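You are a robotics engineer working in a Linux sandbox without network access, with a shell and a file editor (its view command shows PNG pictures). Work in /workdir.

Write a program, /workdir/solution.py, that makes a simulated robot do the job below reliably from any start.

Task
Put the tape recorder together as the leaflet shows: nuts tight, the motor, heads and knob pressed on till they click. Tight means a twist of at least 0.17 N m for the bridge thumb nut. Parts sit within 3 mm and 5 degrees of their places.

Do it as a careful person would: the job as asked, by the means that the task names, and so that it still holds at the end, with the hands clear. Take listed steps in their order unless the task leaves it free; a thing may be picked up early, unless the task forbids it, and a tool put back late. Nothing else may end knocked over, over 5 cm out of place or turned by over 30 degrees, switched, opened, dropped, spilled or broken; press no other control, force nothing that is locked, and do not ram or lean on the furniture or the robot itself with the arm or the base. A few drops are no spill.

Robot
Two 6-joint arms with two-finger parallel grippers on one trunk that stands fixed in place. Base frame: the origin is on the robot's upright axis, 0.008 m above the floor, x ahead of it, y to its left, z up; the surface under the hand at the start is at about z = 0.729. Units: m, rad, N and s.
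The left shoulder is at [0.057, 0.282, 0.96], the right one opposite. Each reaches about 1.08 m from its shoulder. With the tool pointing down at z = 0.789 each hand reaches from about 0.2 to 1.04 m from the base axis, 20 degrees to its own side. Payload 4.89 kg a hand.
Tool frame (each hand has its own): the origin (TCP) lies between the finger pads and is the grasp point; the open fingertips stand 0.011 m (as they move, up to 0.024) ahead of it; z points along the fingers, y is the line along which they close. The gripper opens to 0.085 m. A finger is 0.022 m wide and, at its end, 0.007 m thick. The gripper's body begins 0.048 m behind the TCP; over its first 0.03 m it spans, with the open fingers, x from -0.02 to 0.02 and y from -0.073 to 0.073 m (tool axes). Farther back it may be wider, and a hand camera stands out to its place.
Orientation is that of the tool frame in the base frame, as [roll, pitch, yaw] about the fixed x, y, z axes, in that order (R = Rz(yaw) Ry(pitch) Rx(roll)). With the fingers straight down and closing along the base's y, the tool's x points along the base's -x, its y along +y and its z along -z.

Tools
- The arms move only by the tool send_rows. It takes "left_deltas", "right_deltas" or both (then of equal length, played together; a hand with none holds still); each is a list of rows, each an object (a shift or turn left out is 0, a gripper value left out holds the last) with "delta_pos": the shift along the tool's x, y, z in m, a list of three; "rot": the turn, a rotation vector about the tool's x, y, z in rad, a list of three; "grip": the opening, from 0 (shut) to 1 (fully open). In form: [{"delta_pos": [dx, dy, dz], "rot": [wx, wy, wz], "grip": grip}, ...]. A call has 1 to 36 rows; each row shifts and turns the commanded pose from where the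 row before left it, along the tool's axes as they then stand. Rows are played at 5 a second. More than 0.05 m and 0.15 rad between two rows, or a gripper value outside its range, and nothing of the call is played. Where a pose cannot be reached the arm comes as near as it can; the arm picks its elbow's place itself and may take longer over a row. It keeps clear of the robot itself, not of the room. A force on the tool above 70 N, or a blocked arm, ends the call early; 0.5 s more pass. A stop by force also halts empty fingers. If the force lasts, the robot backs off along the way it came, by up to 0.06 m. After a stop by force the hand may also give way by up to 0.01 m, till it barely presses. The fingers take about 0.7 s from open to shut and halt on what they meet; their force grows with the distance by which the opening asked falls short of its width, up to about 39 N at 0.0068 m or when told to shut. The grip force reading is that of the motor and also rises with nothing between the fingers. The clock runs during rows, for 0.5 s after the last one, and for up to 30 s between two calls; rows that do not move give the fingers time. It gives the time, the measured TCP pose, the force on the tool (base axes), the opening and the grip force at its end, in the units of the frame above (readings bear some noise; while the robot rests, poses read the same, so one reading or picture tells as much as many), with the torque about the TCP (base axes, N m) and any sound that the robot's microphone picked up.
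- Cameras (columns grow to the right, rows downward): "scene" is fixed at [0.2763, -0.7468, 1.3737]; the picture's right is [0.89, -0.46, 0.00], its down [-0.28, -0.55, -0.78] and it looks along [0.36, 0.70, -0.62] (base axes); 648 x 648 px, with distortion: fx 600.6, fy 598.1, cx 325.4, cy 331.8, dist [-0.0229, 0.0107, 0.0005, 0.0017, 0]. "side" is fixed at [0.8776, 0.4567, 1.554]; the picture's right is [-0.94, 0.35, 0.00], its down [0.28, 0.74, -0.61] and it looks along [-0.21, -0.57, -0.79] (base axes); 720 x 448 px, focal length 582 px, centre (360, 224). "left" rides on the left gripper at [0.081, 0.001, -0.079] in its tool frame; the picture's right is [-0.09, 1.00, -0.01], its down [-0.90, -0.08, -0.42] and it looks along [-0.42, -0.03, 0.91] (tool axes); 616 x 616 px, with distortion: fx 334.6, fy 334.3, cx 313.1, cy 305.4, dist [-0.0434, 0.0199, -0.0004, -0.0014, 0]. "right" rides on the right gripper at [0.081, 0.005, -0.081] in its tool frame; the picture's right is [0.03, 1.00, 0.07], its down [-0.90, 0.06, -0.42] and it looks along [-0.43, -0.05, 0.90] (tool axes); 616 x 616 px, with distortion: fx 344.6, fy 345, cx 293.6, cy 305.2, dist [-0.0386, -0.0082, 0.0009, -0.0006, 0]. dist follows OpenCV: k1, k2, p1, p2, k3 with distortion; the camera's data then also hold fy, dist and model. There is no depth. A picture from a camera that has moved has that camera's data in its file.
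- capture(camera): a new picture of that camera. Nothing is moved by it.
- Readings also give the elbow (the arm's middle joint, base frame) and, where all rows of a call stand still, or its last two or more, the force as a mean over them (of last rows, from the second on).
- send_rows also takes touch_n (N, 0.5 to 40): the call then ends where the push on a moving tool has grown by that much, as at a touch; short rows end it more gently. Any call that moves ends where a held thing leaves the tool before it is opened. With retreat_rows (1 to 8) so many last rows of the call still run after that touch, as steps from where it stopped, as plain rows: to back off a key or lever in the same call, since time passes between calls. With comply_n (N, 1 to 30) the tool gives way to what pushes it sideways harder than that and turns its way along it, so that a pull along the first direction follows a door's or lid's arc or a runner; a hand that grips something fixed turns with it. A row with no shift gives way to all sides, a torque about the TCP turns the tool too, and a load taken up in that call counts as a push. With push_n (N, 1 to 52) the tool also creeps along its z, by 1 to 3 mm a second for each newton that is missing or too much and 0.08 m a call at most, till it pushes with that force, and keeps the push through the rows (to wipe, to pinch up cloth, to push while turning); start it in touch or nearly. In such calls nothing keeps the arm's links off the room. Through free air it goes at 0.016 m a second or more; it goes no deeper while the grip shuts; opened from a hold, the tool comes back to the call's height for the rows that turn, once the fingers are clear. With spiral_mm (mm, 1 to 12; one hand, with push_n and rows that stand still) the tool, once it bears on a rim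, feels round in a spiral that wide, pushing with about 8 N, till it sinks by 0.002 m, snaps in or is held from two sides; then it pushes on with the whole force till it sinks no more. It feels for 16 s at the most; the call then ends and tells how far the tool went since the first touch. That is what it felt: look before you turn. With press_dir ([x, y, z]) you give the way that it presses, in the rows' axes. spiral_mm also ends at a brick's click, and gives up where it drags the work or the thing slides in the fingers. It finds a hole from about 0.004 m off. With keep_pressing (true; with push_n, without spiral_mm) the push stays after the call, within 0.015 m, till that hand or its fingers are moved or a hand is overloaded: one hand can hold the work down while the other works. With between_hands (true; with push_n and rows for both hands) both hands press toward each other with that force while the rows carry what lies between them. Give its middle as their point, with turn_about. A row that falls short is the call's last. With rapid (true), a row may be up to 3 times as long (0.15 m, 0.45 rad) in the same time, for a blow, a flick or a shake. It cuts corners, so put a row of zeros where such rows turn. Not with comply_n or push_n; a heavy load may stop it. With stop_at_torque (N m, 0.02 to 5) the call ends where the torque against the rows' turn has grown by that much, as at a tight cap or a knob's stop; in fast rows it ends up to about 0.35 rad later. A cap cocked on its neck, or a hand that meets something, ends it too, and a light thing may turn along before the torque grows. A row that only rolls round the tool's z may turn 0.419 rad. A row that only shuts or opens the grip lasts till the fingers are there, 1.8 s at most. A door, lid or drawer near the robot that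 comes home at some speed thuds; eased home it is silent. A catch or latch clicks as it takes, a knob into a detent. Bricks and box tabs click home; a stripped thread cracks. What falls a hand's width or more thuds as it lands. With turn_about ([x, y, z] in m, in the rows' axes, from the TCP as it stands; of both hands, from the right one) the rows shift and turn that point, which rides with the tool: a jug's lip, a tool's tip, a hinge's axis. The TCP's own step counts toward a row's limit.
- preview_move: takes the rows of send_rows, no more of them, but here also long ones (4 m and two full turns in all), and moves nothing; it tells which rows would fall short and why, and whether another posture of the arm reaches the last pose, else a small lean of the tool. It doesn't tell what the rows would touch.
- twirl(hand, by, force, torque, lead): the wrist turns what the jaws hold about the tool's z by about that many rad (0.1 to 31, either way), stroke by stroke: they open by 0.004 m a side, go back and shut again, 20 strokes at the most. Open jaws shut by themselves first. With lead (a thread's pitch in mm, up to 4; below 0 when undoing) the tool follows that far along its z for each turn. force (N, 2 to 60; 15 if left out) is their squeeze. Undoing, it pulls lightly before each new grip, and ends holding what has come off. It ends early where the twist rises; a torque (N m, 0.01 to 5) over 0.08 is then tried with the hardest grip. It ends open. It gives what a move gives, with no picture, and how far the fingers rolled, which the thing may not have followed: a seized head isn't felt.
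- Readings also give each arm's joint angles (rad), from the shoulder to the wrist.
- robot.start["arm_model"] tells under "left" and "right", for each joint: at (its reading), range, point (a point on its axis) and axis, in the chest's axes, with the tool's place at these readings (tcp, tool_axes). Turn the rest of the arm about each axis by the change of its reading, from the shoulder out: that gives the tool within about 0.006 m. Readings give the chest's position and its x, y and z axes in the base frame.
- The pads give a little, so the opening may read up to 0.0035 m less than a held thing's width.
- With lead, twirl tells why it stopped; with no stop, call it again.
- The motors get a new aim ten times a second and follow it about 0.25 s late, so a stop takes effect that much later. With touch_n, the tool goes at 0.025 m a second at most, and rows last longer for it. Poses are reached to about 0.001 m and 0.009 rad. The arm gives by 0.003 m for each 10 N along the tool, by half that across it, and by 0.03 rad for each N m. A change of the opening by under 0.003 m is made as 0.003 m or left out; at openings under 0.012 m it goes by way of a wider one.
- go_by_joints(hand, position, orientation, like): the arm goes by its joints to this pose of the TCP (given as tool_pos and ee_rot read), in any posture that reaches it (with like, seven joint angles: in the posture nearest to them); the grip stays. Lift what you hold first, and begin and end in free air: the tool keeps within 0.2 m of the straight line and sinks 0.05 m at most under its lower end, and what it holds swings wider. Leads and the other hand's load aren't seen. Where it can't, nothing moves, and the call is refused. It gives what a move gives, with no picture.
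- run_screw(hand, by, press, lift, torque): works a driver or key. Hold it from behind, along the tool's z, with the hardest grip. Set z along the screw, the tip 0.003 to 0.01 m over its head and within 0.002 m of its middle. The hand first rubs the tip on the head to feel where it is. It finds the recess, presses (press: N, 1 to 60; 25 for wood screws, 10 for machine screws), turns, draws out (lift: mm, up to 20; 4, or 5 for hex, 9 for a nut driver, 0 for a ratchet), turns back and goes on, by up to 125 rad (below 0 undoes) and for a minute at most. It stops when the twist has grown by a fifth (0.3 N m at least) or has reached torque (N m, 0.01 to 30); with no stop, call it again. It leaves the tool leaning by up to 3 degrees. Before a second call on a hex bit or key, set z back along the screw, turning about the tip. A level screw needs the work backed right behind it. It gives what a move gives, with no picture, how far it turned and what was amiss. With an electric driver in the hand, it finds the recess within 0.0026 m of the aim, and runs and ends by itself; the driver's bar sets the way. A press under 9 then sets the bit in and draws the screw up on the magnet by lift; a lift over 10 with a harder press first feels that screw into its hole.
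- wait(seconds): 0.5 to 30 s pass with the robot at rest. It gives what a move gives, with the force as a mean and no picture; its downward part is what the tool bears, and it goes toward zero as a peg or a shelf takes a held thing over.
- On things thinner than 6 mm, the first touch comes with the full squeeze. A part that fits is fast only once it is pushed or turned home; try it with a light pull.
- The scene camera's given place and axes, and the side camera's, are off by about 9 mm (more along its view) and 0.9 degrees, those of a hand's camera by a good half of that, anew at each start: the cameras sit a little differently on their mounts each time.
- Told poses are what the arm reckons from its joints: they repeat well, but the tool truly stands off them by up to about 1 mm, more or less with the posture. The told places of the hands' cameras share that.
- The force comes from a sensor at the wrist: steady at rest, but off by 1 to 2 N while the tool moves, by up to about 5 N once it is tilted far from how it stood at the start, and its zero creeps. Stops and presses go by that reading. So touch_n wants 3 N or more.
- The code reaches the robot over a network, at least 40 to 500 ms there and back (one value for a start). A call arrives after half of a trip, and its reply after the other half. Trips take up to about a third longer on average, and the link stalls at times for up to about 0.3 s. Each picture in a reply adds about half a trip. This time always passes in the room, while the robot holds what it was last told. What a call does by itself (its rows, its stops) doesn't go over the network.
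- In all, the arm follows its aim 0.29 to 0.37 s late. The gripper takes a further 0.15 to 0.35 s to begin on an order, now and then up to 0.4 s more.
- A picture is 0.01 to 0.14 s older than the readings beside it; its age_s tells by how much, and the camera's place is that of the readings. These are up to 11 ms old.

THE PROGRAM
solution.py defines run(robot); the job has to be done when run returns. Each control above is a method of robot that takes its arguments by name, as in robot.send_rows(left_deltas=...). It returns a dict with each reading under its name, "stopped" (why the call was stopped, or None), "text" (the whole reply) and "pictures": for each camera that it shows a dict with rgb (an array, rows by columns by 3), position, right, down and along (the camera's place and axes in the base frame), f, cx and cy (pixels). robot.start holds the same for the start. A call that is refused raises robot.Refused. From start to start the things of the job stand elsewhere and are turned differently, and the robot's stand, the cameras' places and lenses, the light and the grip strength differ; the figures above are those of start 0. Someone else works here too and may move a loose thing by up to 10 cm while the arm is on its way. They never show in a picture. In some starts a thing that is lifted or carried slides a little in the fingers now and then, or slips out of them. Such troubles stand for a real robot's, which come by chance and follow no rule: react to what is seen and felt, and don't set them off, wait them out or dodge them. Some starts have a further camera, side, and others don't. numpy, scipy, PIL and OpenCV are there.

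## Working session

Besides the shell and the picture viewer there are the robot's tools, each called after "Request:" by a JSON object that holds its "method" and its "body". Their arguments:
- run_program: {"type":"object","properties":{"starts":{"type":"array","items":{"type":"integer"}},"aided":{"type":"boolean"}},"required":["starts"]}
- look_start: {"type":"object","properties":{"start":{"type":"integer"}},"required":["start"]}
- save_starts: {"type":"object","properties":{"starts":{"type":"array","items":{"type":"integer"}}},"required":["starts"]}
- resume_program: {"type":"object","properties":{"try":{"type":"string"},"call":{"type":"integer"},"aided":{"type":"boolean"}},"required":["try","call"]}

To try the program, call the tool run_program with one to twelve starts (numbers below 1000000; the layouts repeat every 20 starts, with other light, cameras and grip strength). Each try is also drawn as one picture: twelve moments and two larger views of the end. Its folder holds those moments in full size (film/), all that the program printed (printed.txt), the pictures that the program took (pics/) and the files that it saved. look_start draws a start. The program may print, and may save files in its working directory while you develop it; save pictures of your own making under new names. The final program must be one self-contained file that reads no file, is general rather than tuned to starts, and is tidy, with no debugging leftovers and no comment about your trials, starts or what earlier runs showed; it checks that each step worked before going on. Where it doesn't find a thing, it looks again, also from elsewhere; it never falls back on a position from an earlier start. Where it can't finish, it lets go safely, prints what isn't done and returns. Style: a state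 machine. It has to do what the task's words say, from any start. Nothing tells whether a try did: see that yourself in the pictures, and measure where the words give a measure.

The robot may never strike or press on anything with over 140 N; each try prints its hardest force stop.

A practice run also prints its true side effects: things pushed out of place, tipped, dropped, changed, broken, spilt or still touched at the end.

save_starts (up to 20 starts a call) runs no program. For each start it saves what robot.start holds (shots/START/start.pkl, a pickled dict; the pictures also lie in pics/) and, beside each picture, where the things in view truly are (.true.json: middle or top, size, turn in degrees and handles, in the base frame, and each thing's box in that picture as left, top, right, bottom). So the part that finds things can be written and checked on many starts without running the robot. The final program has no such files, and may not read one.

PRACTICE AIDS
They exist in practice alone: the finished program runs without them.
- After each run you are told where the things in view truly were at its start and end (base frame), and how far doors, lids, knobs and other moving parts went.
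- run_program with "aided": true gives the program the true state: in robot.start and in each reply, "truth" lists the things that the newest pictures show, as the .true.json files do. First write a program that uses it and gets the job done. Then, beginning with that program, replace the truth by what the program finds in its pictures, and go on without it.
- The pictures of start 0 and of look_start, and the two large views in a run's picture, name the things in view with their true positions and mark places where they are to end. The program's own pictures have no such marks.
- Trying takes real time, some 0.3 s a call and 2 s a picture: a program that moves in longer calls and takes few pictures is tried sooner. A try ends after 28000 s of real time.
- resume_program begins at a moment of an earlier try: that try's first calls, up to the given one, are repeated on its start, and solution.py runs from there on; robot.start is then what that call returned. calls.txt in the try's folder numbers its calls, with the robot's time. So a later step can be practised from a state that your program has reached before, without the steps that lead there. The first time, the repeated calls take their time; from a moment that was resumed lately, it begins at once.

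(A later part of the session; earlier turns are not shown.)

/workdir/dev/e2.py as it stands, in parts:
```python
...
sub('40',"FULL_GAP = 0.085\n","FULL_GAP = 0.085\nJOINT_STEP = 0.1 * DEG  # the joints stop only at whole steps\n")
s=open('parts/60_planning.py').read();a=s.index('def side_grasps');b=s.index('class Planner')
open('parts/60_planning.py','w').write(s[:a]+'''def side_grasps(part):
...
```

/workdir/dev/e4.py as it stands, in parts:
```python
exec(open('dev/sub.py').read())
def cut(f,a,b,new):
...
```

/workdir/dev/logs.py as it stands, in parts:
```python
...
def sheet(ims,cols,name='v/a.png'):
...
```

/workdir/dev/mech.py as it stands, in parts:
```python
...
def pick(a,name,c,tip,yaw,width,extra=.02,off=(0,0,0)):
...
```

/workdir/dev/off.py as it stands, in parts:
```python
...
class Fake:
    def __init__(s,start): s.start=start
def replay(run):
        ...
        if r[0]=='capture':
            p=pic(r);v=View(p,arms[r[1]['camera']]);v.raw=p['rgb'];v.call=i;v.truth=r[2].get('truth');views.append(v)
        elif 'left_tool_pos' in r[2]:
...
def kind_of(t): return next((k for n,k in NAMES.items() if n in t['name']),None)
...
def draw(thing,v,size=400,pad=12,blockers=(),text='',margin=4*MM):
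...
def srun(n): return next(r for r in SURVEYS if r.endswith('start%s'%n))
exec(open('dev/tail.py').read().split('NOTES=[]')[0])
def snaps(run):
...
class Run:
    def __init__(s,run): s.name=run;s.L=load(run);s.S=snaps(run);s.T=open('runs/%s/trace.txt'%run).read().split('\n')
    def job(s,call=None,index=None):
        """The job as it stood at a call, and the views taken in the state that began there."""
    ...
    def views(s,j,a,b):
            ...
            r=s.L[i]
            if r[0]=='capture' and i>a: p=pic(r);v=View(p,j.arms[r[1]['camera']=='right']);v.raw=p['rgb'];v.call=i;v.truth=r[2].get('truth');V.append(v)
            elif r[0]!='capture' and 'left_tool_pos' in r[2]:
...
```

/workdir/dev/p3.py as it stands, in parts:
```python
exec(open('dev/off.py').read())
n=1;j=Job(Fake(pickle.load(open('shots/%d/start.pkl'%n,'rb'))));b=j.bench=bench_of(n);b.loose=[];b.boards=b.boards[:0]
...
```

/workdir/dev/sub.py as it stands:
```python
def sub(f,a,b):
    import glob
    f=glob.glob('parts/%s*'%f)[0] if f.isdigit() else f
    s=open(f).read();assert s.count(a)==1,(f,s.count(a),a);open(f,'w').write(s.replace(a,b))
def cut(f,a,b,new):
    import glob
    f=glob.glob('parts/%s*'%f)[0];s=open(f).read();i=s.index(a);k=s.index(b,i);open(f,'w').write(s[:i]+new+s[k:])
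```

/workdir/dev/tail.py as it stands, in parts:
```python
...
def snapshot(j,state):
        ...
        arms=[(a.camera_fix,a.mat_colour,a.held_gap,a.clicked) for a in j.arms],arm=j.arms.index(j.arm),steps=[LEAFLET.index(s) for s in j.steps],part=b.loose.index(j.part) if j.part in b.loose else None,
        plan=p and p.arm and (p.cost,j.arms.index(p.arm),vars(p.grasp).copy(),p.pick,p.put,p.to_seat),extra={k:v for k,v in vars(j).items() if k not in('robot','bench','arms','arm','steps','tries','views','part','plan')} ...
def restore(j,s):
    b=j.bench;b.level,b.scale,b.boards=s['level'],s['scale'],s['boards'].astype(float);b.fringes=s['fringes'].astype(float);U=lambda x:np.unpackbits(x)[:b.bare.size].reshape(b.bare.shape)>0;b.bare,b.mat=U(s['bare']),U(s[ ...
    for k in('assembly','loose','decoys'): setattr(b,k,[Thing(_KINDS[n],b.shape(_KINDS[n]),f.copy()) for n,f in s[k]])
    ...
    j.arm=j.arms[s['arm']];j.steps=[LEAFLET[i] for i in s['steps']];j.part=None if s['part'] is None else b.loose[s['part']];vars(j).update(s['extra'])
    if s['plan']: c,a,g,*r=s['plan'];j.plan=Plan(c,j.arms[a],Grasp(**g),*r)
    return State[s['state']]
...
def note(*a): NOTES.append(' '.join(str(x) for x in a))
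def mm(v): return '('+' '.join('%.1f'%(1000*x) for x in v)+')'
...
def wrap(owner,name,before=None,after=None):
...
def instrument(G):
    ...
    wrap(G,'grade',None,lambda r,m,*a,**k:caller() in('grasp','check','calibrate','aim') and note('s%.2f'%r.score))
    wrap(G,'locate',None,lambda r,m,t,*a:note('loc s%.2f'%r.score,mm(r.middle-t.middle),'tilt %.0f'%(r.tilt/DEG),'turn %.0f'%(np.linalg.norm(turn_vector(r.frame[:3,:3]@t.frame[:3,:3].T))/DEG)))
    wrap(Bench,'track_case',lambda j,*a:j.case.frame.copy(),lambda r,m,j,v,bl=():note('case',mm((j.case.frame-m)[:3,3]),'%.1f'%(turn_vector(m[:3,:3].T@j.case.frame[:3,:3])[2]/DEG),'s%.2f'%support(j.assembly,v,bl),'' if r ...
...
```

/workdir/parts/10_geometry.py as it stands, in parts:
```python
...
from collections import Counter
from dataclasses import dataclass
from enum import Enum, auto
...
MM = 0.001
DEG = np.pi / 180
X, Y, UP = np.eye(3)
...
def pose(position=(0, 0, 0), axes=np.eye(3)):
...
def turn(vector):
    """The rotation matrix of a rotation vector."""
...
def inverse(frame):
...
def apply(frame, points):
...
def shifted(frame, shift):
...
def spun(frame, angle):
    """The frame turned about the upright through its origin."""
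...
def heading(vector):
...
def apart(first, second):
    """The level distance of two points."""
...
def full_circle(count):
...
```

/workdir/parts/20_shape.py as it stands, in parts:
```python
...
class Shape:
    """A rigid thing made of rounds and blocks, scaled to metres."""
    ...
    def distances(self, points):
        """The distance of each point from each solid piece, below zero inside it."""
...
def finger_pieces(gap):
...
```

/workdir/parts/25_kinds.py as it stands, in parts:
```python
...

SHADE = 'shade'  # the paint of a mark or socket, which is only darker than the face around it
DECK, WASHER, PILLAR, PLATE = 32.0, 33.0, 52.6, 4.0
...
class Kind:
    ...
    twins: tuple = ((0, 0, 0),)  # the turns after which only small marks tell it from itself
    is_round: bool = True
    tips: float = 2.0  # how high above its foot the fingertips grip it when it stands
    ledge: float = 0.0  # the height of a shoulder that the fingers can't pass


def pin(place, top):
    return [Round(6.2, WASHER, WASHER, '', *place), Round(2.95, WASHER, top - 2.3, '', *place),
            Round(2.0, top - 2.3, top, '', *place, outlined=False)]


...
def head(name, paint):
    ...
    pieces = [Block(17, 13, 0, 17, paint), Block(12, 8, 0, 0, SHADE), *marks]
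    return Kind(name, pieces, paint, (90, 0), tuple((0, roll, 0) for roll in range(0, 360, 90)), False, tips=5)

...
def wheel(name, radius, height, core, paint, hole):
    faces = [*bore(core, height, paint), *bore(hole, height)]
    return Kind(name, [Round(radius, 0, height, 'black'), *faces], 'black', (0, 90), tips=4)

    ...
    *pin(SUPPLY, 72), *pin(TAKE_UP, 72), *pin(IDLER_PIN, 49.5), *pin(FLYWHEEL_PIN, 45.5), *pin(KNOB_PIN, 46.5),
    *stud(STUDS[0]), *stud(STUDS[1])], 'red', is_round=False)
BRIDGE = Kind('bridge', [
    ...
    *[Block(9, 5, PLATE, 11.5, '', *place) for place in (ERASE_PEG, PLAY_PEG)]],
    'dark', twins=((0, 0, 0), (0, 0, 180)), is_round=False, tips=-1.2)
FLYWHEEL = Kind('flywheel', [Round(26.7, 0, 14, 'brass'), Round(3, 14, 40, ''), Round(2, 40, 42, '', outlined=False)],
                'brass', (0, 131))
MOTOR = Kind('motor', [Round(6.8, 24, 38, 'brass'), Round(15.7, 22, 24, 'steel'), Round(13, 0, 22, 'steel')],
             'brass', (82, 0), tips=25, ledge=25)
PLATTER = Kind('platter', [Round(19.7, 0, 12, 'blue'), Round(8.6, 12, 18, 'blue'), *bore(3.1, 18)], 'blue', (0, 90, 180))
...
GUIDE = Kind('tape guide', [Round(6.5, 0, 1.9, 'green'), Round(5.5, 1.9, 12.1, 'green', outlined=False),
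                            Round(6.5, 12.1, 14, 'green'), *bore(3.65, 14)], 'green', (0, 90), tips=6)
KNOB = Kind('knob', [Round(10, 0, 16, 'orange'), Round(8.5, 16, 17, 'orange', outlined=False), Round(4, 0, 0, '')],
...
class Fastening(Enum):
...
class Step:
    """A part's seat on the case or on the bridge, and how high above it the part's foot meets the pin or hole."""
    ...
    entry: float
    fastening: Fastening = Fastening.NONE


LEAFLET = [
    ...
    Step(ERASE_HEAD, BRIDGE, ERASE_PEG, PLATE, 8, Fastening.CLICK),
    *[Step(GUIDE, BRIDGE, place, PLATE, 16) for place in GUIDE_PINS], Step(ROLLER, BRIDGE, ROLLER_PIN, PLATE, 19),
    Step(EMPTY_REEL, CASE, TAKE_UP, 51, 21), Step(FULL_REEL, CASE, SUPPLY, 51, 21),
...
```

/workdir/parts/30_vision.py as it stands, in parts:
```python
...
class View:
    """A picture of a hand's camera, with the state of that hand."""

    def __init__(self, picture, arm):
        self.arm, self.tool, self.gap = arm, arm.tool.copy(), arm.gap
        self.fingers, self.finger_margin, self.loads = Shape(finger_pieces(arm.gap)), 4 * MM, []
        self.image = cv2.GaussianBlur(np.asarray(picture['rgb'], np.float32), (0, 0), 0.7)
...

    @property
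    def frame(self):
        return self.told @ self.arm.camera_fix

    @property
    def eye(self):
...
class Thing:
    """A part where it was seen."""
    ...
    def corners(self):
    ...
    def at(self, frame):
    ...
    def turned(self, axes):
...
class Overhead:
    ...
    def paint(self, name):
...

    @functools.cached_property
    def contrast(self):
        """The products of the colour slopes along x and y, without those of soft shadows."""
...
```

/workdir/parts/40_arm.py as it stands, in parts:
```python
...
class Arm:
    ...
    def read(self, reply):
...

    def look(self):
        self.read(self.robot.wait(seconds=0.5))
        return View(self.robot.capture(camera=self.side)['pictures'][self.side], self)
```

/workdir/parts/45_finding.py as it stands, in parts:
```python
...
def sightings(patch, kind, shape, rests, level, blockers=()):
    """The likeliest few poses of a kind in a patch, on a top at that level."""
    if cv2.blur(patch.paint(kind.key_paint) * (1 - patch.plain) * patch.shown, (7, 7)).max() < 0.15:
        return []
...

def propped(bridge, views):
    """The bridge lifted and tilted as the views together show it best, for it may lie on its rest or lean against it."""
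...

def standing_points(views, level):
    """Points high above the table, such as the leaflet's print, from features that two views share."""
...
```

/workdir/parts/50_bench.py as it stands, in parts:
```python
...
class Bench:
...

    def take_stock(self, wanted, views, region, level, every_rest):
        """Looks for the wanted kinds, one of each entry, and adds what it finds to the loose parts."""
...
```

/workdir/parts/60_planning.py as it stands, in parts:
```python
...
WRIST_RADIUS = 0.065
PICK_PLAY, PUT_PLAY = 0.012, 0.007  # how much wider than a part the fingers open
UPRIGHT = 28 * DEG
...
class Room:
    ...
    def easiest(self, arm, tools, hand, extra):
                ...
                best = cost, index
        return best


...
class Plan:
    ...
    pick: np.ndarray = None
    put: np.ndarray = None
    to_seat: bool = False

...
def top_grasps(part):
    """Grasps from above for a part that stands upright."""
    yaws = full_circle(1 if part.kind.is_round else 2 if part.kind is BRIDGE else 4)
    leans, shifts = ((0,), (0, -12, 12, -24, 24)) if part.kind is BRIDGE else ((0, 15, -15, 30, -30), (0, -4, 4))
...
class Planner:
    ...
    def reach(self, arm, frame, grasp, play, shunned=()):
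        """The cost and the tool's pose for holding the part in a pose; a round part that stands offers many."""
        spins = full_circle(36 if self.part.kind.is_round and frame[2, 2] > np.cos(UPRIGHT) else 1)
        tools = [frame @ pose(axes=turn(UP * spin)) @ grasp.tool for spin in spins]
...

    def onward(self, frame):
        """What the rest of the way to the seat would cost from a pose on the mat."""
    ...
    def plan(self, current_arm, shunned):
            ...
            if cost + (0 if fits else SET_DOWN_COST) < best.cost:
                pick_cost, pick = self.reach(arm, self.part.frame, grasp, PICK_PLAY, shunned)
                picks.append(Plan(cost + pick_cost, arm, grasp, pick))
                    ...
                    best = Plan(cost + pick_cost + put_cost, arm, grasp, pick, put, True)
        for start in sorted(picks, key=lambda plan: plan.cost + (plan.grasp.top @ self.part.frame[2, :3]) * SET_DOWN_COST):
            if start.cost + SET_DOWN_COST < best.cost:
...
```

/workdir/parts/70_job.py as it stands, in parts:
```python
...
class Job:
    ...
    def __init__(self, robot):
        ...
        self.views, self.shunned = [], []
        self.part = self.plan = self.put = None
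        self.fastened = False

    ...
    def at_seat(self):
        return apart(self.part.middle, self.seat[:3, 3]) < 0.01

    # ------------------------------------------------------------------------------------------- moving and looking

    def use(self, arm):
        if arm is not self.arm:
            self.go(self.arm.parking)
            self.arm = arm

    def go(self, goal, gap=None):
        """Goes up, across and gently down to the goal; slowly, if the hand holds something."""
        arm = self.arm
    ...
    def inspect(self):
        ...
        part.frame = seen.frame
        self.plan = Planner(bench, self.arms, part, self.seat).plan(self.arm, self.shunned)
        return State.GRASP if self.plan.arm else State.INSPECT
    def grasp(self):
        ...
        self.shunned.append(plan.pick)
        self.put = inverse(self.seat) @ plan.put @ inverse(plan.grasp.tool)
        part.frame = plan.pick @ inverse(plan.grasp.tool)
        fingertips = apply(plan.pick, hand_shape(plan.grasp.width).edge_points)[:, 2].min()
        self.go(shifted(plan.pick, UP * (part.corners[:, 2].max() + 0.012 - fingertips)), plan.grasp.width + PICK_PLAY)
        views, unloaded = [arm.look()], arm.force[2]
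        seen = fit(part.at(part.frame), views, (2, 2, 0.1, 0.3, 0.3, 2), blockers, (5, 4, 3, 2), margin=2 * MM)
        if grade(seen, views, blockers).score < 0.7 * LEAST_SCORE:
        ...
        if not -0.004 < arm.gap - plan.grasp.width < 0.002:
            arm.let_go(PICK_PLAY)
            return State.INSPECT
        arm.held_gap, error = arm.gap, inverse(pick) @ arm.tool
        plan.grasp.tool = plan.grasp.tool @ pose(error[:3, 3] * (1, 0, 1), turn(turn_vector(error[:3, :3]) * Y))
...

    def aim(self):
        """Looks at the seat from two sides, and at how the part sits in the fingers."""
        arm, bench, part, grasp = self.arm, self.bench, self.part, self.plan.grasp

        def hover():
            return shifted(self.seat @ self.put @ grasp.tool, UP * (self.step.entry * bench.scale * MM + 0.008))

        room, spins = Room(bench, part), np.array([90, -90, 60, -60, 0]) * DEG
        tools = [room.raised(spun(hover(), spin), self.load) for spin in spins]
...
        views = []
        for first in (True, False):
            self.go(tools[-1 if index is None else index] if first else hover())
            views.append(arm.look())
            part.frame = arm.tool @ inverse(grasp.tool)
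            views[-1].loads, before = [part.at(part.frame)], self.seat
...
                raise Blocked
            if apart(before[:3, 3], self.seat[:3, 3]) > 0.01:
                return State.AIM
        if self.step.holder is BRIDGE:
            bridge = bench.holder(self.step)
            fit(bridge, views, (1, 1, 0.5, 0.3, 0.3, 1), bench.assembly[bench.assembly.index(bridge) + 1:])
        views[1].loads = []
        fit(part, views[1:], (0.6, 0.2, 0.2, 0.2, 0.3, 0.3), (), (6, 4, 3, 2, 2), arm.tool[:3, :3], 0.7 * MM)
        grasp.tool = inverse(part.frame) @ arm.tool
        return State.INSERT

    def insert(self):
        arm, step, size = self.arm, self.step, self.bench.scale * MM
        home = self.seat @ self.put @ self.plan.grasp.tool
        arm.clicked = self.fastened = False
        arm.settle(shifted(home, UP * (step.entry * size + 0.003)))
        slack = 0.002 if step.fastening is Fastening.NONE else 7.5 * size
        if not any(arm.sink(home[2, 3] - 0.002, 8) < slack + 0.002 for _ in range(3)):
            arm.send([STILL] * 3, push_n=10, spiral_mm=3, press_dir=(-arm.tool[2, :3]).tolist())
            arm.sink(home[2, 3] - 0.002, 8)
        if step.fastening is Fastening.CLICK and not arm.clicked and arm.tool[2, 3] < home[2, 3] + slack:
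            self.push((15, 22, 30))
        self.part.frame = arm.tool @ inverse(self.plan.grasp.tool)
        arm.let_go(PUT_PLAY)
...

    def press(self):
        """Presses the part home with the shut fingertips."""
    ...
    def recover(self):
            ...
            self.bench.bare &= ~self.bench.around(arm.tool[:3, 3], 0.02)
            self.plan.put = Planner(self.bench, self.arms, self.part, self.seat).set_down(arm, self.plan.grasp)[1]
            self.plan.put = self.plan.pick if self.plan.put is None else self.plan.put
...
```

```bash
cd /workdir && python - <<'E'
exec(open('dev/sub.py').read())
# ---- kinds
sub('25',"'black', (0, 90), tips=4)","'black', (0, 90), tips=5.5)")
sub('25',"'green', (0, 90), tips=6)","'green', (0, 90), tips=7)")
sub('25',"'brass', (0, 131))","'brass', (0, 131, 180))")
sub('25',"'brass', (82, 0), tips","'brass', (82, 0, 180), tips")
sub('25',"""    fastening: Fastening = Fastening.NONE
""","""    fastening: Fastening = Fastening.NONE
    slide: float = 0.0  # how far it slides down its pin by itself, as the fingers have no room lower down
""")
sub('25',"""    *[Step(GUIDE, BRIDGE, place, PLATE, 16) for place in GUIDE_PINS], Step(ROLLER, BRIDGE, ROLLER_PIN, PLATE, 19),""",
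"""    *[Step(GUIDE, BRIDGE, place, PLATE, 16, slide=8.5) for place in GUIDE_PINS],
    Step(ROLLER, BRIDGE, ROLLER_PIN, PLATE, 19, slide=9),""")
# ---- planner
sub('60',"""    put: np.ndarray = None
    to_seat""","""    play: float = 0.0
    put: np.ndarray = None
    to_seat""")
sub('60',"""a round part that stands offers many.\"\"\"
        spins = full_circle(36 if self.part.kind.is_round and frame[2, 2] > np.cos(UPRIGHT) else 1)""",
"""one that stands may be spun.\"\"\"
        spins = full_circle(self.part.kind.spins if frame[2, 2] > np.cos(UPRIGHT) else 1)""")
sub('25',"""    is_round: bool = True
""","""    spins: int = ROUND  # in how many turns about its axis it is the same
""")
sub('25',"""that the fingers can't pass

""","""that the fingers can't pass

    @property
    def is_round(self):
        return self.spins == ROUND

""")
sub('25',"SHADE = 'shade'","ROUND = 36\nSHADE = 'shade'")
sub('25',"range(0, 360, 90)), False, tips=5)","range(0, 360, 90)), spins=2, tips=5)")
sub('25',"'red', is_round=False)","'red', spins=1)")
sub('25',"is_round=False, tips=-1.2)","spins=1, tips=-1.2)")
sub('60',"yaws = full_circle(1 if part.kind.is_round else 2 if part.kind is BRIDGE else 4)","yaws = (0,) if part.kind.is_round else (0, np.pi / part.kind.spins)")
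cut('60',"                pick_cost, pick = self.reach(arm, self.part.frame","        return best\n" if False else "        for start in sorted(picks","""                pick = self.pick(arm, grasp, cost, shunned)
                put_cost, put = self.reach(arm, self.seat, grasp, PUT_PLAY) if fits else (np.inf, None)
                picks.append(pick)
                if pick.cost + put_cost < best.cost:
                    best = replace(pick, cost=pick.cost + put_cost, put=put, to_seat=True)
""")
s=open('parts/60_planning.py').read();i=s.index("        for start in sorted(picks")
s=s[:i]+"""        for pick in sorted(picks, key=lambda plan: plan.cost + plan.grasp.top @ self.part.frame[2, :3] * SET_DOWN_COST):
            cost = pick.cost + SET_DOWN_COST
            put_cost, put = self.set_down(pick.arm, pick.grasp, best.cost - cost) if cost < best.cost else (np.inf, None)
            if cost + put_cost < best.cost:
                best = replace(pick, cost=cost + put_cost, put=put)
        return best
""";open('parts/60_planning.py','w').write(s)
sub('60',"    def onward(self, frame):","""    def pick(self, arm, grasp, cost, shunned):
        \"\"\"The start of a plan: how the part is picked up, with the fingers less open where it is cramped.\"\"\"
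        plans = []
        for play, extra in ((PICK_PLAY, 0), (CRAMPED_PLAY, 1.5)):
            reach_cost, tool = self.reach(arm, self.part.frame, grasp, play, shunned)
            plans.append(Plan(cost + extra + reach_cost, arm, grasp, tool, play))
        return min(plans, key=lambda plan: plan.cost)

    def onward(self, frame):""")
sub('60',"PICK_PLAY, PUT_PLAY = 0.012, 0.007","PICK_PLAY, CRAMPED_PLAY, PUT_PLAY = 0.012, 0.004, 0.006")
sub('10',"from dataclasses import dataclass","from dataclasses import dataclass, replace")
# ---- job
cut('70','    @property\n    def seat(self)','    @property\n    def load','''    @property
    def seat(self):
        return self.bench.seat(self.step)

''')
sub('70',"""        return apart(self.part.middle, self.seat[:3, 3]) < 0.01
""","""        return apart(self.part.middle, self.seat[:3, 3]) < 0.01

    @property
    def planner(self):
        seat = shifted(self.seat, UP * self.step.slide * self.part.shape.size)
        return Planner(self.bench, self.arms, self.part, seat)

    def above_seat(self, height):
        \"\"\"The tool pose that holds the part at a height above its seat.\"\"\"
        return shifted(spun(self.seat, self.spin), UP * height) @ self.plan.grasp.tool
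""")
sub('70',"""        self.part = self.plan = self.put = None
        self.fastened = False""","""        self.part = self.plan = None
        self.spin, self.fastened = 0.0, False""")
sub('70',"Planner(bench, self.arms, part, self.seat).plan(","self.planner.plan(")
sub('70',"Planner(self.bench, self.arms, self.part, self.seat).set_down(","self.planner.set_down(")
sub('70',"self.put = inverse(self.seat) @ plan.put @ inverse(plan.grasp.tool)","self.spin = heading((inverse(self.seat) @ plan.put @ inverse(plan.grasp.tool))[:3, 0])")
sub('70',"plan.grasp.width + PICK_PLAY)\n","plan.grasp.width + plan.play)\n")
sub('70',"views, unloaded = [arm.look()], arm.force[2]","views, unloaded = [arm.look(2 * MM)], arm.force[2]")
sub('70',"(5, 4, 3, 2), margin=2 * MM)","(5, 4, 3, 2))")
sub('70',"""            arm.let_go(PICK_PLAY)
            return State.INSPECT
        arm.held""","""            arm.grip(max(arm.gap, plan.grasp.width) + plan.play)
            return State.INSPECT
        arm.held""")
sub('40',"""    def look(self):
        self.read(self.robot.wait(seconds=0.5))
        return View(self.robot.capture(camera=self.side)['pictures'][self.side], self)""","""    def look(self, finger_margin=4 * MM):
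        self.read(self.robot.wait(seconds=0.5))
        return View(self.robot.capture(camera=self.side)['pictures'][self.side], self, finger_margin)""")
sub('30',"def __init__(self, picture, arm):","def __init__(self, picture, arm, finger_margin):")
sub('30',"Shape(finger_pieces(arm.gap)), 4 * MM, []","Shape(finger_pieces(arm.gap)), finger_margin, []")
cut('70','    def aim(self)','    def press(self)','''    def aim(self):
        """Looks at the seat from two sides, and at how the part sits in the fingers."""
        arm, bench, part, grasp = self.arm, self.bench, self.part, self.plan.grasp
        height = self.step.entry * part.shape.size + 0.009
        room, spins = Room(bench, part), np.array([90, -90, 60, -60, 0]) * DEG
        tools = [room.raised(spun(self.above_seat(height), spin), self.load) for spin in spins]
        index = room.easiest(arm, tools, grasp.hand(0), 2 * np.cos(spins))[1]
        views = []
        for first in (True, False):
            self.go(tools[-1 if index is None else index] if first else self.above_seat(height))
            views.append(arm.look())
            part.frame = arm.tool @ inverse(grasp.tool)
            views[-1].loads, before = [part.at(part.frame)], self.seat
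            if not bench.track_case(views) and not first:
                raise Blocked
            if apart(before[:3, 3], self.seat[:3, 3]) > 0.01:
                return State.AIM
        if self.step.holder is BRIDGE:
            bridge = bench.holder(self.step)
            fit(bridge, views, (1, 1, 0.5, 0.3, 0.3, 1), bench.assembly[bench.assembly.index(bridge) + 1:])
        share, seen = in_fingers(part, views[1])
        if share < 0.17:
            raise Blocked
        part.frame, grasp.tool = seen.frame, inverse(seen.frame) @ arm.tool
        return State.INSERT

    def insert(self):
        """Lowers the part on to its pin, feeling round for it if need be, and lets go only once it is caught there."""
        arm, step, size = self.arm, self.step, self.part.shape.size
        clicks, home = step.fastening is Fastening.CLICK, self.above_seat(0)[2, 3]
        caught = home + min(0.75 * step.entry, 13) * size
        lowest = home + (step.slide * size or -0.002)
        slack = 0.004 if step.fastening is Fastening.NONE else 9.5 * size
        arm.clicked = self.fastened = False
        arm.settle(self.above_seat(step.entry * size + 0.003))
        if not any(arm.sink(lowest, 8) < slack for _ in range(3)) and (clicks or arm.tool[2, 3] > caught):
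            arm.send([STILL] * 3, push_n=10, spiral_mm=3, press_dir=(-arm.tool[2, :3]).tolist())
            arm.sink(lowest, 8)
        if clicks and not arm.clicked and arm.tool[2, 3] < max(caught, lowest + slack):
            self.push((15, 22, 30))
        if arm.tool[2, 3] > caught and not arm.clicked and arm.lift(0.008, touch_n=STUCK):
            return State.AIM if self.tries[State.INSERT] % 2 else State.RECOVER
        self.part.frame = arm.tool @ inverse(self.plan.grasp.tool)
        arm.let_go(PUT_PLAY)
        self.fastened = step.fastening is Fastening.NONE or arm.clicked
        return State.CHECK

''')
sub('45','def standing_points(','''def in_fingers(part, view):
    """How well the view shows a held part, and the part as it sits between the fingers, where it may have slid."""
    axes, view.loads, view.finger_margin = view.tool[:3, :3], [], 0.7 * MM

    def fitted(slide, freedom, doubt):
        seen = fit(part.at(shifted(part.frame, axes @ slide * MM)), [view], (*freedom, 0.2, 0.3, 0.3), axes=axes)
        return support([seen], [view]) - doubt, seen

    return max(fitted(0 * UP, (0.6, 0.2, 0.2), 0), *[fitted(UP * slide, (0.3, 0.2, 3), 0.06) for slide in range(-10, 11, 2)],
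               *[fitted(X * slide, (3, 0.2, 0.3), 0.12) for slide in range(-8, 9, 2)], key=lambda entry: entry[0])


def standing_points(''')
s=open('dev/off.py').read().replace("View(p,arms[r[1]['camera']])","View(p,arms[r[1]['camera']],4*MM)").replace("=='right']);v.raw","=='right'],4*MM);v.raw");open('dev/off.py','w').write(s)
sub('dev/tail.py',"p.pick,p.put,p.to_seat)","p.pick,p.play,p.put,p.to_seat)")
sub('dev/tail.py',"j.plan=Plan(c,j.arms[a],Grasp(**g),*r)","j.plan=Plan(c,j.arms[a],Grasp(**g),*(r if len(r)==4 else (r[0],.012,*r[1:])))")
sub('dev/tail.py',"    wrap(G,'locate'","    wrap(G,'in_fingers',None,lambda r,m,t,v:note('held s%.2f'%r[0],mm(v.tool[:3,:3].T@(r[1].middle-t.middle))))\n    wrap(G,'locate'")
E
cat > dev/ih2.py <<'E'
exec(open('dev/off.py').read())
for run in sys.argv[1:]:
  R=Run(run);out=[]
  for i,(c,s) in enumerate(R.S):
    if s['state']=='AIM' and i+1<len(R.S) and R.S[i+1][1]['state']=='INSERT':
      j,V=R.job(index=i);v=V[-1];A=v.tool[:3,:3];part=j.part.at(v.tool@inverse(j.plan.grasp.tool))
      sh,f=in_fingers(part,v);d=A.T@(f.middle-part.middle)*1000;out.append('%s %.2f'%(part.kind.name[:3],sh)+(' %s'%d.round(1) if abs(d).max()>.8 else ''))
  print(run,' | '.join(out))
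E
python dev/ih2.py 017_start3 017_start9 017_start10 017_start11 015_start0 015_start3 & python dev/ih2.py 015_start4 015_start5 015_start6 015_start7 016_start3 016_start8 > /tmp/o9; wait; cat /tmp/o9; grep -l take_stock dev/*.py
```

```text
017_start3 mot 0.46 [-0.4  0.1  4.1] | fly 0.59 | idl 0.58 | pla 0.50 | pla 0.53 | bri 0.55 | thu 0.65 | thu 0.55 | pla 0.51 | era 0.40 | tap 0.44 | tap 0.37 [-0.1 -0.1 -5.3] | pin 0.59
017_start9 mot 0.51 | fly 0.61 | idl 0.52 | pla 0.50 | pla 0.46 | bri 0.47 | thu 0.59 | thu 0.63 | pla 0.31 | era 0.32 | tap 0.35 | tap 0.30 | pin 0.51 | emp 0.50 | ful 0.47 | kno 0.38
017_start10 mot 0.47 | fly 0.49 [-0.   0.1  1.3] | idl 0.56 | pla 0.47 | pla 0.42 | bri 0.45 | thu 0.58 | thu 0.59 | pla 0.31 | era 0.40 | tap 0.45 | tap 0.30 | pin 0.50 | emp 0.45 | ful 0.43 | kno 0.26
017_start11 mot 0.55 | fly 0.63 | idl 0.57 | pla 0.53 | pla 0.54 | bri 0.58 | thu 0.63 | thu 0.62 | pla 0.46 | era 0.36 | tap 0.48 | tap 0.41 | pin 0.54 | emp 0.47 | ful 0.45 | kno 0.37
015_start0 mot 0.35 | fly 0.49 | idl 0.65 | pla 0.52 | pla 0.50 | bri 0.43 | thu 0.59 | thu 0.52
015_start3 mot 0.47 | fly 0.55 [0.4 0.2 5.8] | idl 0.57 | pla 0.55 | pla 0.55 | bri 0.52
015_start4 mot 0.53 | fly 0.65 | idl 0.52 | pla 0.49 | pla 0.49 | bri 0.53
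015_start5 
015_start6 mot 0.50 | fly 0.58 | idl 0.61 | pla 0.53 | pla 0.47 | bri 0.59 | thu 0.63
015_start7 mot 0.49 | fly 0.53 | idl 0.61 | pla 0.40 | pla 0.51 | bri 0.57
016_start3 mot 0.50 | fly 0.57 [0.3 0.  2.6] | idl 0.61 | pla 0.52 | pla 0.54 | bri 0.52 | thu 0.57
016_start8 mot 0.44 | fly 0.43 | idl 0.44 | pla 0.46 | pla 0.45 | bri 0.49 | thu 0.56 | thu 0.52 | pla 0.22
dev/c4.py
dev/tail.py
```

```bash
cd /workdir && cat dev/c4.py; cp parts/45_finding.py /tmp/45_old.py; python - <<'E'
exec(open('dev/sub.py').read())
sub('45',"(0.3, 0.2, 3), 0.06)","(0.3, 0.2, 3), 0.04)")
sub('70',"if share < 0.17:","if share < 0.17 and not self.tries[State.RECOVER]:")
cut('45','def propped(','def in_fingers(','''class Space:
    """Places where a part's middle may be, with patches of some views in which it is looked for at all of them."""

    def __init__(self, places, views, shape, cell, stride=1):
        self.places, self.middle = places, (places.min(axis=0) + places.max(axis=0)) / 2
        span = np.ptp(places[:, :2], axis=0).max() / 2 + np.ptp(places[:, 2]) * 0.7
        self.patches = [Overhead(view, self.middle, span, 1.5 * shape.extent + 0.01, cell, stride) for view in views]
        self.cells = [np.rint((patch.cells(places) + patch.span) / stride).clip(0, 2 * patch.span // stride).astype(int)
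                      for patch in self.patches]

    def best(self, thing, blockers=()):
        """The thing, turned as it is, at the place where the views together show it best."""
        thing = thing.at(shifted(thing.frame, self.middle - thing.middle))
        scores = np.mean([patch.likeness(thing, blockers)[tuple(cells.T)]
                          for patch, cells in zip(self.patches, self.cells)], axis=0)
        return replace(thing, frame=shifted(thing.frame, self.places[scores.argmax()] - self.middle), score=scores.max())


def lattice(middle, halves, step):
    """Points, a step apart, that fill a box."""
    ranges = [np.arange(-round(half / step), round(half / step) + 1) * step for half in halves]
    return middle + np.stack(np.meshgrid(*ranges), axis=-1).reshape(-1, 3)


def any_turns(kind):
    """Turns that cover the ways in which a part can lie or lean."""
    if kind is BRIDGE:
        return [turn(UP * yaw) @ turn(X * tilt * DEG) for yaw in full_circle(91) for tilt in (0, 25, -25, 55, -55)]
    return [turn(UP * yaw) @ turn(X * tilt) @ turn(UP * roll) for tilt in np.arange(0, max(kind.rests) + 1, 22.5) * DEG
            for yaw in full_circle(max(1, round(20 * np.sin(tilt)))) for roll in full_circle(1 if kind.is_round else 6) / 2]


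def propped(thing, views, blockers):
    """The thing lifted and tilted as the views together show it best, for it may lie on something or lean on it."""
    stride = 1 + (thing.shape.extent > 0.03)
    space = Space(lattice(thing.middle, [0.007 * stride] * 3, stride * MM), views, thing.shape, MM, stride)
    reach = np.abs(thing.shape.edge_points - thing.shape.middle).max(axis=0)
    steps = np.diag(np.minimum(0.003 / np.sqrt(reach @ reach - reach ** 2), 8 * DEG))[:2 if thing.kind.is_round else 3]
    best, last = space.best(thing, blockers), None
    while best is not last:
        last = best
        best = max(last, *[space.best(last.turned(turn(step * times)), blockers) for step in steps for times in (1, -1, 2, -2)],
                   key=lambda each: each.score)
    return best


def refine(thing, views, blockers, tilting):
    """Fits and grades a sighting, and settles which way round it lies. It may tilt by about that many degrees."""
    near = nearest_views(views, thing.corners[::3], 5, blockers)
    twins = [thing.turned(turn(np.array(angles) * DEG)) for angles in thing.kind.twins]
    if thing.kind is BRIDGE and near:
        twins = [fit(propped(twin, near[:3], blockers), near, (5, 5, 5, 10, 10, 5), blockers, (7, 6, 5, 4, 3, 2, 2))
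                 for twin in twins]
    else:
        twins = [fit(twin, near, (3, 3, 1, tilting, tilting, 8), blockers) for twin in twins]
    return grade(max(twins, key=lambda twin: evidence(twin, near, blockers)), views, blockers)


def locate(thing, views, blockers):
    """The thing as close views show it near its supposed place, whichever way it lies."""
    likely = [thing]
    if thing.kind is not BRIDGE:
        space = Space(lattice(thing.middle, (0.012, 0.012, 0.006), MM), views, thing.shape, 0.8 * MM)
        likely += thin_out([space.best(thing.at(pose(axes=axes)), blockers) for axes in any_turns(thing.kind)], 3)
        likely += [propped(each, views, blockers) for each in likely]
    likely = [refine(each, views, blockers, 4) for each in likely]
    least = 0.75 * max(each.score for each in likely)
    return max((each for each in likely if each.score >= least), key=lambda each: evidence(each, views, blockers))


''')
sub('50','    def take_stock(self, wanted','''    def rummage(self, kind, views, region):
        """Candidates for a kind in a region of the map, turned any way and borne by anything."""
        shape, found = self.shape(kind), []
        stride, size = (2, 0.15) if shape.extent > 0.03 else (1, 0.09)
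        for tile, level in itertools.product(np.unique(np.rint(self.map_points[region] / size), axis=0), (0.022, 0.06)):
            places = lattice(tile * size + UP * (self.level + level), (size / 2, size / 2, 0.019), (0.5 + stride) * MM)
            places = places[region[self.cell(places)]]
            gaps = self.gaps(places, shape.extent)
            places = places[(gaps > 0.0035) & (gaps < shape.extent)]
            near = nearest_views(views, places[::len(places) // 50], 4) if len(places) > 50 else []
            space = near and Space(places, near, shape, (0.8 + 0.2 * stride) * MM, stride)
            if space and any(patch.has(kind.key_paint) for patch in space.patches):
                found += [space.best(Thing(kind, shape, pose(axes=axes))) for axes in any_turns(kind)]
        likely = []
        for thing in thin_out([grade(thing, views, self.things) for thing in thin_out(found, 40)], 8):
            near = nearest_views(views, thing.corners[::3], 4, self.things)
            likely += [refine(propped(thing, near, self.things), views, self.things, 4)] if near else []
        return sorted(likely, key=lambda thing: -thing.score)

    def gaps(self, points, reach):
        """How far each point is from the table or a known thing, where that is less than the reach."""
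        gaps = points[:, 2] - self.level
        for thing in self.things:
            near = np.linalg.norm(points - thing.middle, axis=1) < thing.shape.extent + reach
            gaps[near] = np.minimum(gaps[near], thing.shape.distances(apply(inverse(thing.frame), points[near])).min(axis=1))
        return gaps

    def take_stock(self, wanted''')
sub('45',"    if cv2.blur(patch.paint(kind.key_paint) * (1 - patch.plain) * patch.shown, (7, 7)).max() < 0.15:","    if not patch.has(kind.key_paint):")
sub('30',"""    @functools.cached_property
    def contrast(self):""","""    def has(self, name):
        \"\"\"Whether something with edges shows a paint.\"\"\"
        return cv2.blur(self.paint(name) * (1 - self.plain) * self.shown, (7, 7)).max() > 0.15

    @functools.cached_property
    def contrast(self):""")
E
cat > dev/r1.py <<'E'
exec(open('dev/off.py').read())
ims=[]
for a in sys.argv[1:]:
    run,c=a.split(':');R=Run(run);j,V=R.job(int(c));b=j.bench;k=j.step.kind;lost=j.part or b.case
    if j.part: b.loose.remove(j.part)
    b.track_case(V[:3]);t0=time.time();F=b.rummage(k,V,b.around(lost.middle,.15));print(a,k.name,len(V),'%.0fs'%(time.time()-t0))
    ts=[t for v in V for t in v.truth if kind_of(t) is k and all(apart(t['centre'],x.middle)>.005 for x in b.things if x.kind is k)]
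    for f in F[:5]: print('  %.2f'%f.score,'new' if b.is_new(f) else 'old','sup %.2f'%support([f],nearest_views(V,f.corners,3,b.things),b.things),'tilt %.0f'%(f.tilt/DEG),*([((ts[0]['centre']-f.middle)*1000).round(1),ts[0]['tilt']] if ts else []))
    ims+=[draw(f,v,300,40,b.things) for f in F[:2] for v in V[:3]]
sheet(ims,6)
E
python dev/r1.py 017_start3:757 017_start3:769; grep -n "HUNT>" runs/01[456]*/trace.txt | cut -c1-170
```

```text
exec(open('dev/off.py').read())
out={}
for run in SURVEYS[int(sys.argv[1])::2]:
    arms,views,truth,case,sc=setup(run);z=case.frame[2,3];t0=time.time()
    b=Bench();b.level=z;b.scale=sc;b.assembly=[case];b.chart(views);t1=time.time()
    F=[];S=b.search
    def srch(*a): F.extend(S(*a));return F
    b.search=srch
    b.take_stock([s.kind for s in LEAFLET],views,distance_from(b.mat)<.035,z,False);del b.search
    line=run[14:]+' '
    for k in list(NAMES.values())[1:]:
        c=[t for t in b.loose if t.kind is k];tr=[t for t in truth if kind_of(t) is k]
        good=[next((t for t in c if apart(u['centre'],t.middle)<.004),None) for u in tr] if tr else c[:1];miss=None in good or not good;good=[g for g in good if g];bad=[t for t in F if t.kind is k and all(apart(t.middle,g.middle)>.01 for g in good) and (t in b.loose or b.is_new(t))]
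        flip=any(abs(wrapped(heading(g.frame[:3,0])-heading(true_frame(u,sc)[:3,0])))>.3 for g,u in zip(good,tr)) and not k.is_round
        line+='%s %s%s%s/%s|'%(k.name.split()[0][:3],','.join('%.0f'%(100*t.score) for t in good),'!!' if miss else '','F' if flip else '','%.0f'%(100*bad[0].score) if bad else '')
        if k is BRIDGE and good: line+='t%.0f:%d|'%(good[0].tilt/DEG,tr[0]['tilt'])
    print(line,'%.0f+%.0fs'%(t1-t0,time.time()-t1),len(b.boards),flush=True)
    pickle.dump((b.level,b.scale,b.bare,b.mat,(b.boards,b.fringes),[(t.kind.name,t.frame) for t in b.things]),open('dev/bench%s.pkl'%run[14:],'wb'))
017_start3:757 pinch roller 3 19s
  0.30 new sup 0.71 tilt 30 [-0.8  0.1 -0.7] 30
  0.26 new sup 0.48 tilt 50 [-29.4  32.2  37.6] 30
  0.20 new sup 0.34 tilt 93 [ 17.3 -19.9  35.2] 30
  0.20 new sup 0.34 tilt 87 [ 17.3 -19.9  35.2] 30
  0.15 new sup 0.30 tilt 70 [116.7  84.8  77.7] 30
017_start3:769 pinch roller 14 29s
  0.43 new sup 0.62 tilt 30 [-0.7 -0.1 -0.4] 30
  0.42 new sup 0.65 tilt 31 [-0.6 -0.5  0. ] 30
  0.42 new sup 0.65 tilt 29 [-0.7 -0.3 -0. ] 30
  0.41 new sup 0.65 tilt 28 [-0.7 -0.3  0.1] 30
  0.40 new sup 0.62 tilt 34 [-0.3 -0.3 -0.7] 30
runs/014_start0/trace.txt:8:65 t142 motor HUNT>CHOOSE: case (0.0 0.0 0.0) 0.0 s0.00 LOST; stock 1; stock 1
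runs/014_start0/trace.txt:48:341 t630 bridge HUNT>CHOOSE: case (0.0 0.0 0.0) 0.0 s0.00 LOST; stock 1 brid 0.54(794.2 109.3 739.6) t1
runs/014_start1/trace.txt:26:180 t346 flywheel HUNT>CHOOSE: case (-0.2 0.1 0.2) -0.0 s0.25 ; stock 1 flyw 0.57(681.4 372.2 762.9) t0
runs/014_start1/trace.txt:76:453 t827 bridge HUNT>CHOOSE: case (-0.2 0.1 0.2) 0.0 s0.21 ; stock 1; stock 1
runs/015_start0/trace.txt:41:254 t467 bridge HUNT>CHOOSE: case (0.0 0.0 0.0) -0.0 s0.00 LOST; stock 1 brid 0.54(795.0 111.5 739.8) t1
runs/015_start0/trace.txt:72:461 t894 thumb nut HUNT>CHOOSE: case (0.8 1.8 0.3) -0.2 s0.22 ; stock 1 thum 0.18(633.2 12.6 739.3) t90
runs/015_start4/trace.txt:17:117 t251 flywheel HUNT>CHOOSE: case (-0.7 0.4 -0.3) -0.0 s0.19 ; stock 1 flyw 0.69(762.5 281.2 768.5) t0
runs/015_start5/trace.txt:8:68 t139 motor HUNT>CHOOSE: case (0.0 -0.0 -0.2) 0.0 s0.16 ; stock 1 moto 0.36(819.1 88.0 746.7) t82
runs/015_start6/trace.txt:11:83 t177 motor HUNT>CHOOSE: case (-0.0 0.3 0.1) 0.1 s0.27 ; stock 1 moto 0.49(549.0 311.8 756.3) t0
runs/015_start6/trace.txt:102:579 t1132 thumb nut HUNT>CHOOSE: case (-3.5 4.4 -7.8) 0.8 s0.13 ; stock 1 thum 0.52(655.7 129.9 744.2) t0
runs/016_start3/trace.txt:41:255 t460 bridge HUNT>CHOOSE: case (-0.1 -0.7 1.2) 0.0 s0.62 ; stock 1 brid 0.51(513.4 -96.4 750.1) t1
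runs/016_start3/trace.txt:46:279 t509 bridge HUNT>CHOOSE: case (-0.0 -0.2 -0.6) 0.0 s0.70 ; stock 1; stock 1
runs/016_start3/trace.txt:59:375 t700 thumb nut HUNT>CHOOSE: HEARD thud, thud, thud; case (0.1 -0.4 0.0) -0.0 s0.64 ; stock 1 thum 0.21(605.3 53.1 745.5) t1
runs/016_start3/trace.txt:66:412 t767 thumb nut HUNT>CHOOSE: case (0.2 0.2 0.0) -0.0 s0.67 ; stock 1; stock 1 thum 0.26(689.9 44.2 782.3) t91
runs/016_start3/trace.txt:69:427 t797 thumb nut HUNT>CHOOSE: case (0.2 0.1 -0.1) 0.0 s0.68 ; stock 1; stock 1
runs/016_start3/trace.txt:82:558 t1072 thumb nut HUNT>CHOOSE: case (-0.4 -0.2 -1.0) -0.0 s0.19 ; stock 1 thum 0.23(1041.8 113.1 748.2) t92
runs/016_start3/trace.txt:85:567 t1072 thumb nut HUNT>CHOOSE: case (0.0 0.0 0.0) -0.0 s0.00 LOST; stock 1; stock 1
runs/016_start3/trace.txt:90:610 t1173 thumb nut HUNT>CHOOSE: case (-4.3 2.3 0.5) -2.0 s0.15 ; stock 1 thum 0.24(1131.9 -94.9 749.1) t92
runs/016_start3/trace.txt:93:619 t1186 thumb nut HUNT>CHOOSE: case (0.0 0.0 0.0) -0.0 s0.00 LOST; stock 1; stock 1
runs/016_start3/trace.txt:98:681 t1298 thumb nut HUNT>CHOOSE: case (4.5 2.2 -0.6) 1.8 s0.12 ; stock 1; stock 1
runs/016_start3/trace.txt:103:740 t1414 thumb nut HUNT>CHOOSE: case (-0.1 9.0 -0.7) -4.9 s0.25 ; stock 1; stock 1
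runs/016_start5/trace.txt:86:523 t938 thumb nut HUNT>CHOOSE: case (0.0 0.0 0.0) -0.0 s0.12 LOST; stock 1; stock 1
runs/016_start8/trace.txt:29:184 t406 platter HUNT>CHOOSE: case (-0.2 -1.1 0.4) 0.2 s0.63 ; stock 1 plat 0.62(703.2 -324.3 754.1) t0
```

```bash
cd /workdir && sed -i "s/b.fringes=s\['fringes'\].astype(float)/b.fringes=s.get('fringes',s['boards'][:0]).astype(float)/" dev/tail.py && (python dev/r1.py 014_start0:65 014_start1:453 016_start3:279 016_start5:523 016_start3:375 > /tmp/o1 2>&1; python dev/c4.py 0 >> /tmp/o1 2>&1) & (cd /workdir; python dev/c4.py 1 > /tmp/o2 2>&1); wait; cat /tmp/o1 /tmp/o2
```

```text
Still running in the background as job /tmp/bash_jobs.1000/581264496beb (pid 5032).
```

```bash
cat /tmp/o1 /tmp/o2; ps aux | grep python | head
```

```text
014_start0:65 motor 3 19s
  0.32 new sup 0.48 tilt 83 [ 0.1 -0.1 -0.1] 82
  0.23 new sup 0.31 tilt 172 [-4.2  3.8  9.8] 82
  0.16 new sup 0.29 tilt 134 [-6.  -1.2 12.7] 82
  0.15 new sup 0.22 tilt 129 [  3.3 162.6   6.9] 82
  0.15 new sup 0.32 tilt 148 [  4.7 149.1   6.8] 82
014_start1:453 bridge 3 126s
  0.38 new sup 0.59 tilt 11 [ 0.3 -0.2 -1.1] 11
  0.18 new sup 0.36 tilt 67 [-3.6 25.4  2.1] 11
  0.16 new sup 0.28 tilt 5 [-0.7 -2.8  9.1] 11
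  0.13 new sup 0.26 tilt 5 [-6.   8.4 -8.8] 11
  0.12 new sup 0.29 tilt 39 [ -2.9 -17.6   4.7] 11
016_start3:279 bridge 3 152s
  0.46 new sup 0.66 tilt 6 [-0.6 -0.2 -1.2] 6
  0.46 new sup 0.66 tilt 6 [-0.7 -0.2 -1.1] 6
  0.46 new sup 0.66 tilt 6 [-0.6 -0.2 -1.2] 6
  0.20 new sup 0.35 tilt 60 [ 2.7 -7.2 37.8] 6
  0.20 new sup 0.35 tilt 126 [-18.   -5.4  28.3] 6
016_start5:523 thumb nut 3 23s
  0.41 new sup 0.60 tilt 2 [ 0.1 -0.1  0.3] 0
  0.39 new sup 0.60 tilt 1 [ 0.  -0.1  0.4] 0
  0.37 new sup 0.59 tilt 0 [-0.3  0.1  0.4] 0
  0.20 old sup 0.32 tilt 90 [-50.   25.3  30.3] 0
  0.19 new sup 0.36 tilt 160 [ 2.   0.8 -0.9] 0
016_start3:375 thumb nut 3 23s
  0.28 new sup 0.47 tilt 91 [  212.8 -1196.   -796.1] 90
  0.26 new sup 0.51 tilt 6 [  267.2 -1104.   -730.3] 90
  0.26 new sup 0.51 tilt 11 [  267.9 -1103.5  -730.1] 90
  0.24 new sup 0.34 tilt 88 [  215.2 -1259.3  -792.7] 90
  0.24 new sup 0.34 tilt 75 [  211.7 -1254.6  -785.8] 90
0 bri 51/24|t1:0|fly 63/11|mot 24/15|pla 56,62/|thu 68,68/|tap 50,54/13|kno 70/15|idl 64/|pin 61/|era 70/11|pla 56/34|ful 56/12|emp 58/19| 2+56s 2940
2 bri 52/|t0:0|fly 69/|mot 47/16|pla 62,63/|thu 61,69/|tap 41,47/|kno 62/17|idl 65/|pin 68/|era 63/|pla 54/39|ful 63/12|emp 62/15| 2+67s 5124
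5 bri 46/12|t4:4|fly 66/|mot 30/13|pla 69,58/|thu 68,65/|tap 43,47/|kno 72/|idl 57/|pin 64/|era 63/17|pla 61/36|ful 69/|emp 69/17| 2+59s 4284
1 bri 46/14|t2:0|fly 68/13|mot 40/15|pla 64,58/11|thu 64,63/|tap 45,45/|kno 68/10|idl 61/|pin 61/|era 67/|pla 52/25|ful 57/|emp 63/15| 2+58s 2940
3 bri 51/14|t1:0|fly 47/10|mot 37/14|pla 66,70/|thu 69,58/|tap 52,47/|kno 74/10|idl 68/|pin 66/|era 72/12|pla 58/35|ful 50/13|emp 64/11| 2+62s 5124
7 bri 52/13|t19:20|fly 68/10|mot 34/13|pla 61,66/15|thu 62,65/|tap 44,47/|kno 65/15|idl 66/|pin 67/|era 62/|pla 63/27|ful 57/14|emp 70/16| 2+55s 4620
9 bri 50/10|t5:4|fly 69/|mot 33/14|pla 60,55/|thu 68,61/|tap 45,46/|kno 64/8|idl 66/|pin 55/|era 57/|pla 62/32|ful 51/12|emp 63/16| 2+60s 5880
14 bri 52/12|t0:0|fly 68/|mot 42/14|pla 55,59/|thu 56,68/|tap 50,39/|kno 63/11|idl 69/|pin 51/|era 56/|pla 67/35|ful 60/13|emp 76/16| 2+57s 4200
18 bri 50/15|t1:0|fly 53/|mot 27/14|pla 61,69/12|thu 51,58/|tap 41,42/16|kno 41/12|idl 52/|pin 52/14|era 51F/|pla 41F/26|ful 54/11|emp 67/14| 2+62s 4956
agent     5175  0.0  0.0   4320  2656 ?        S    20:37   0:00 grep python
```

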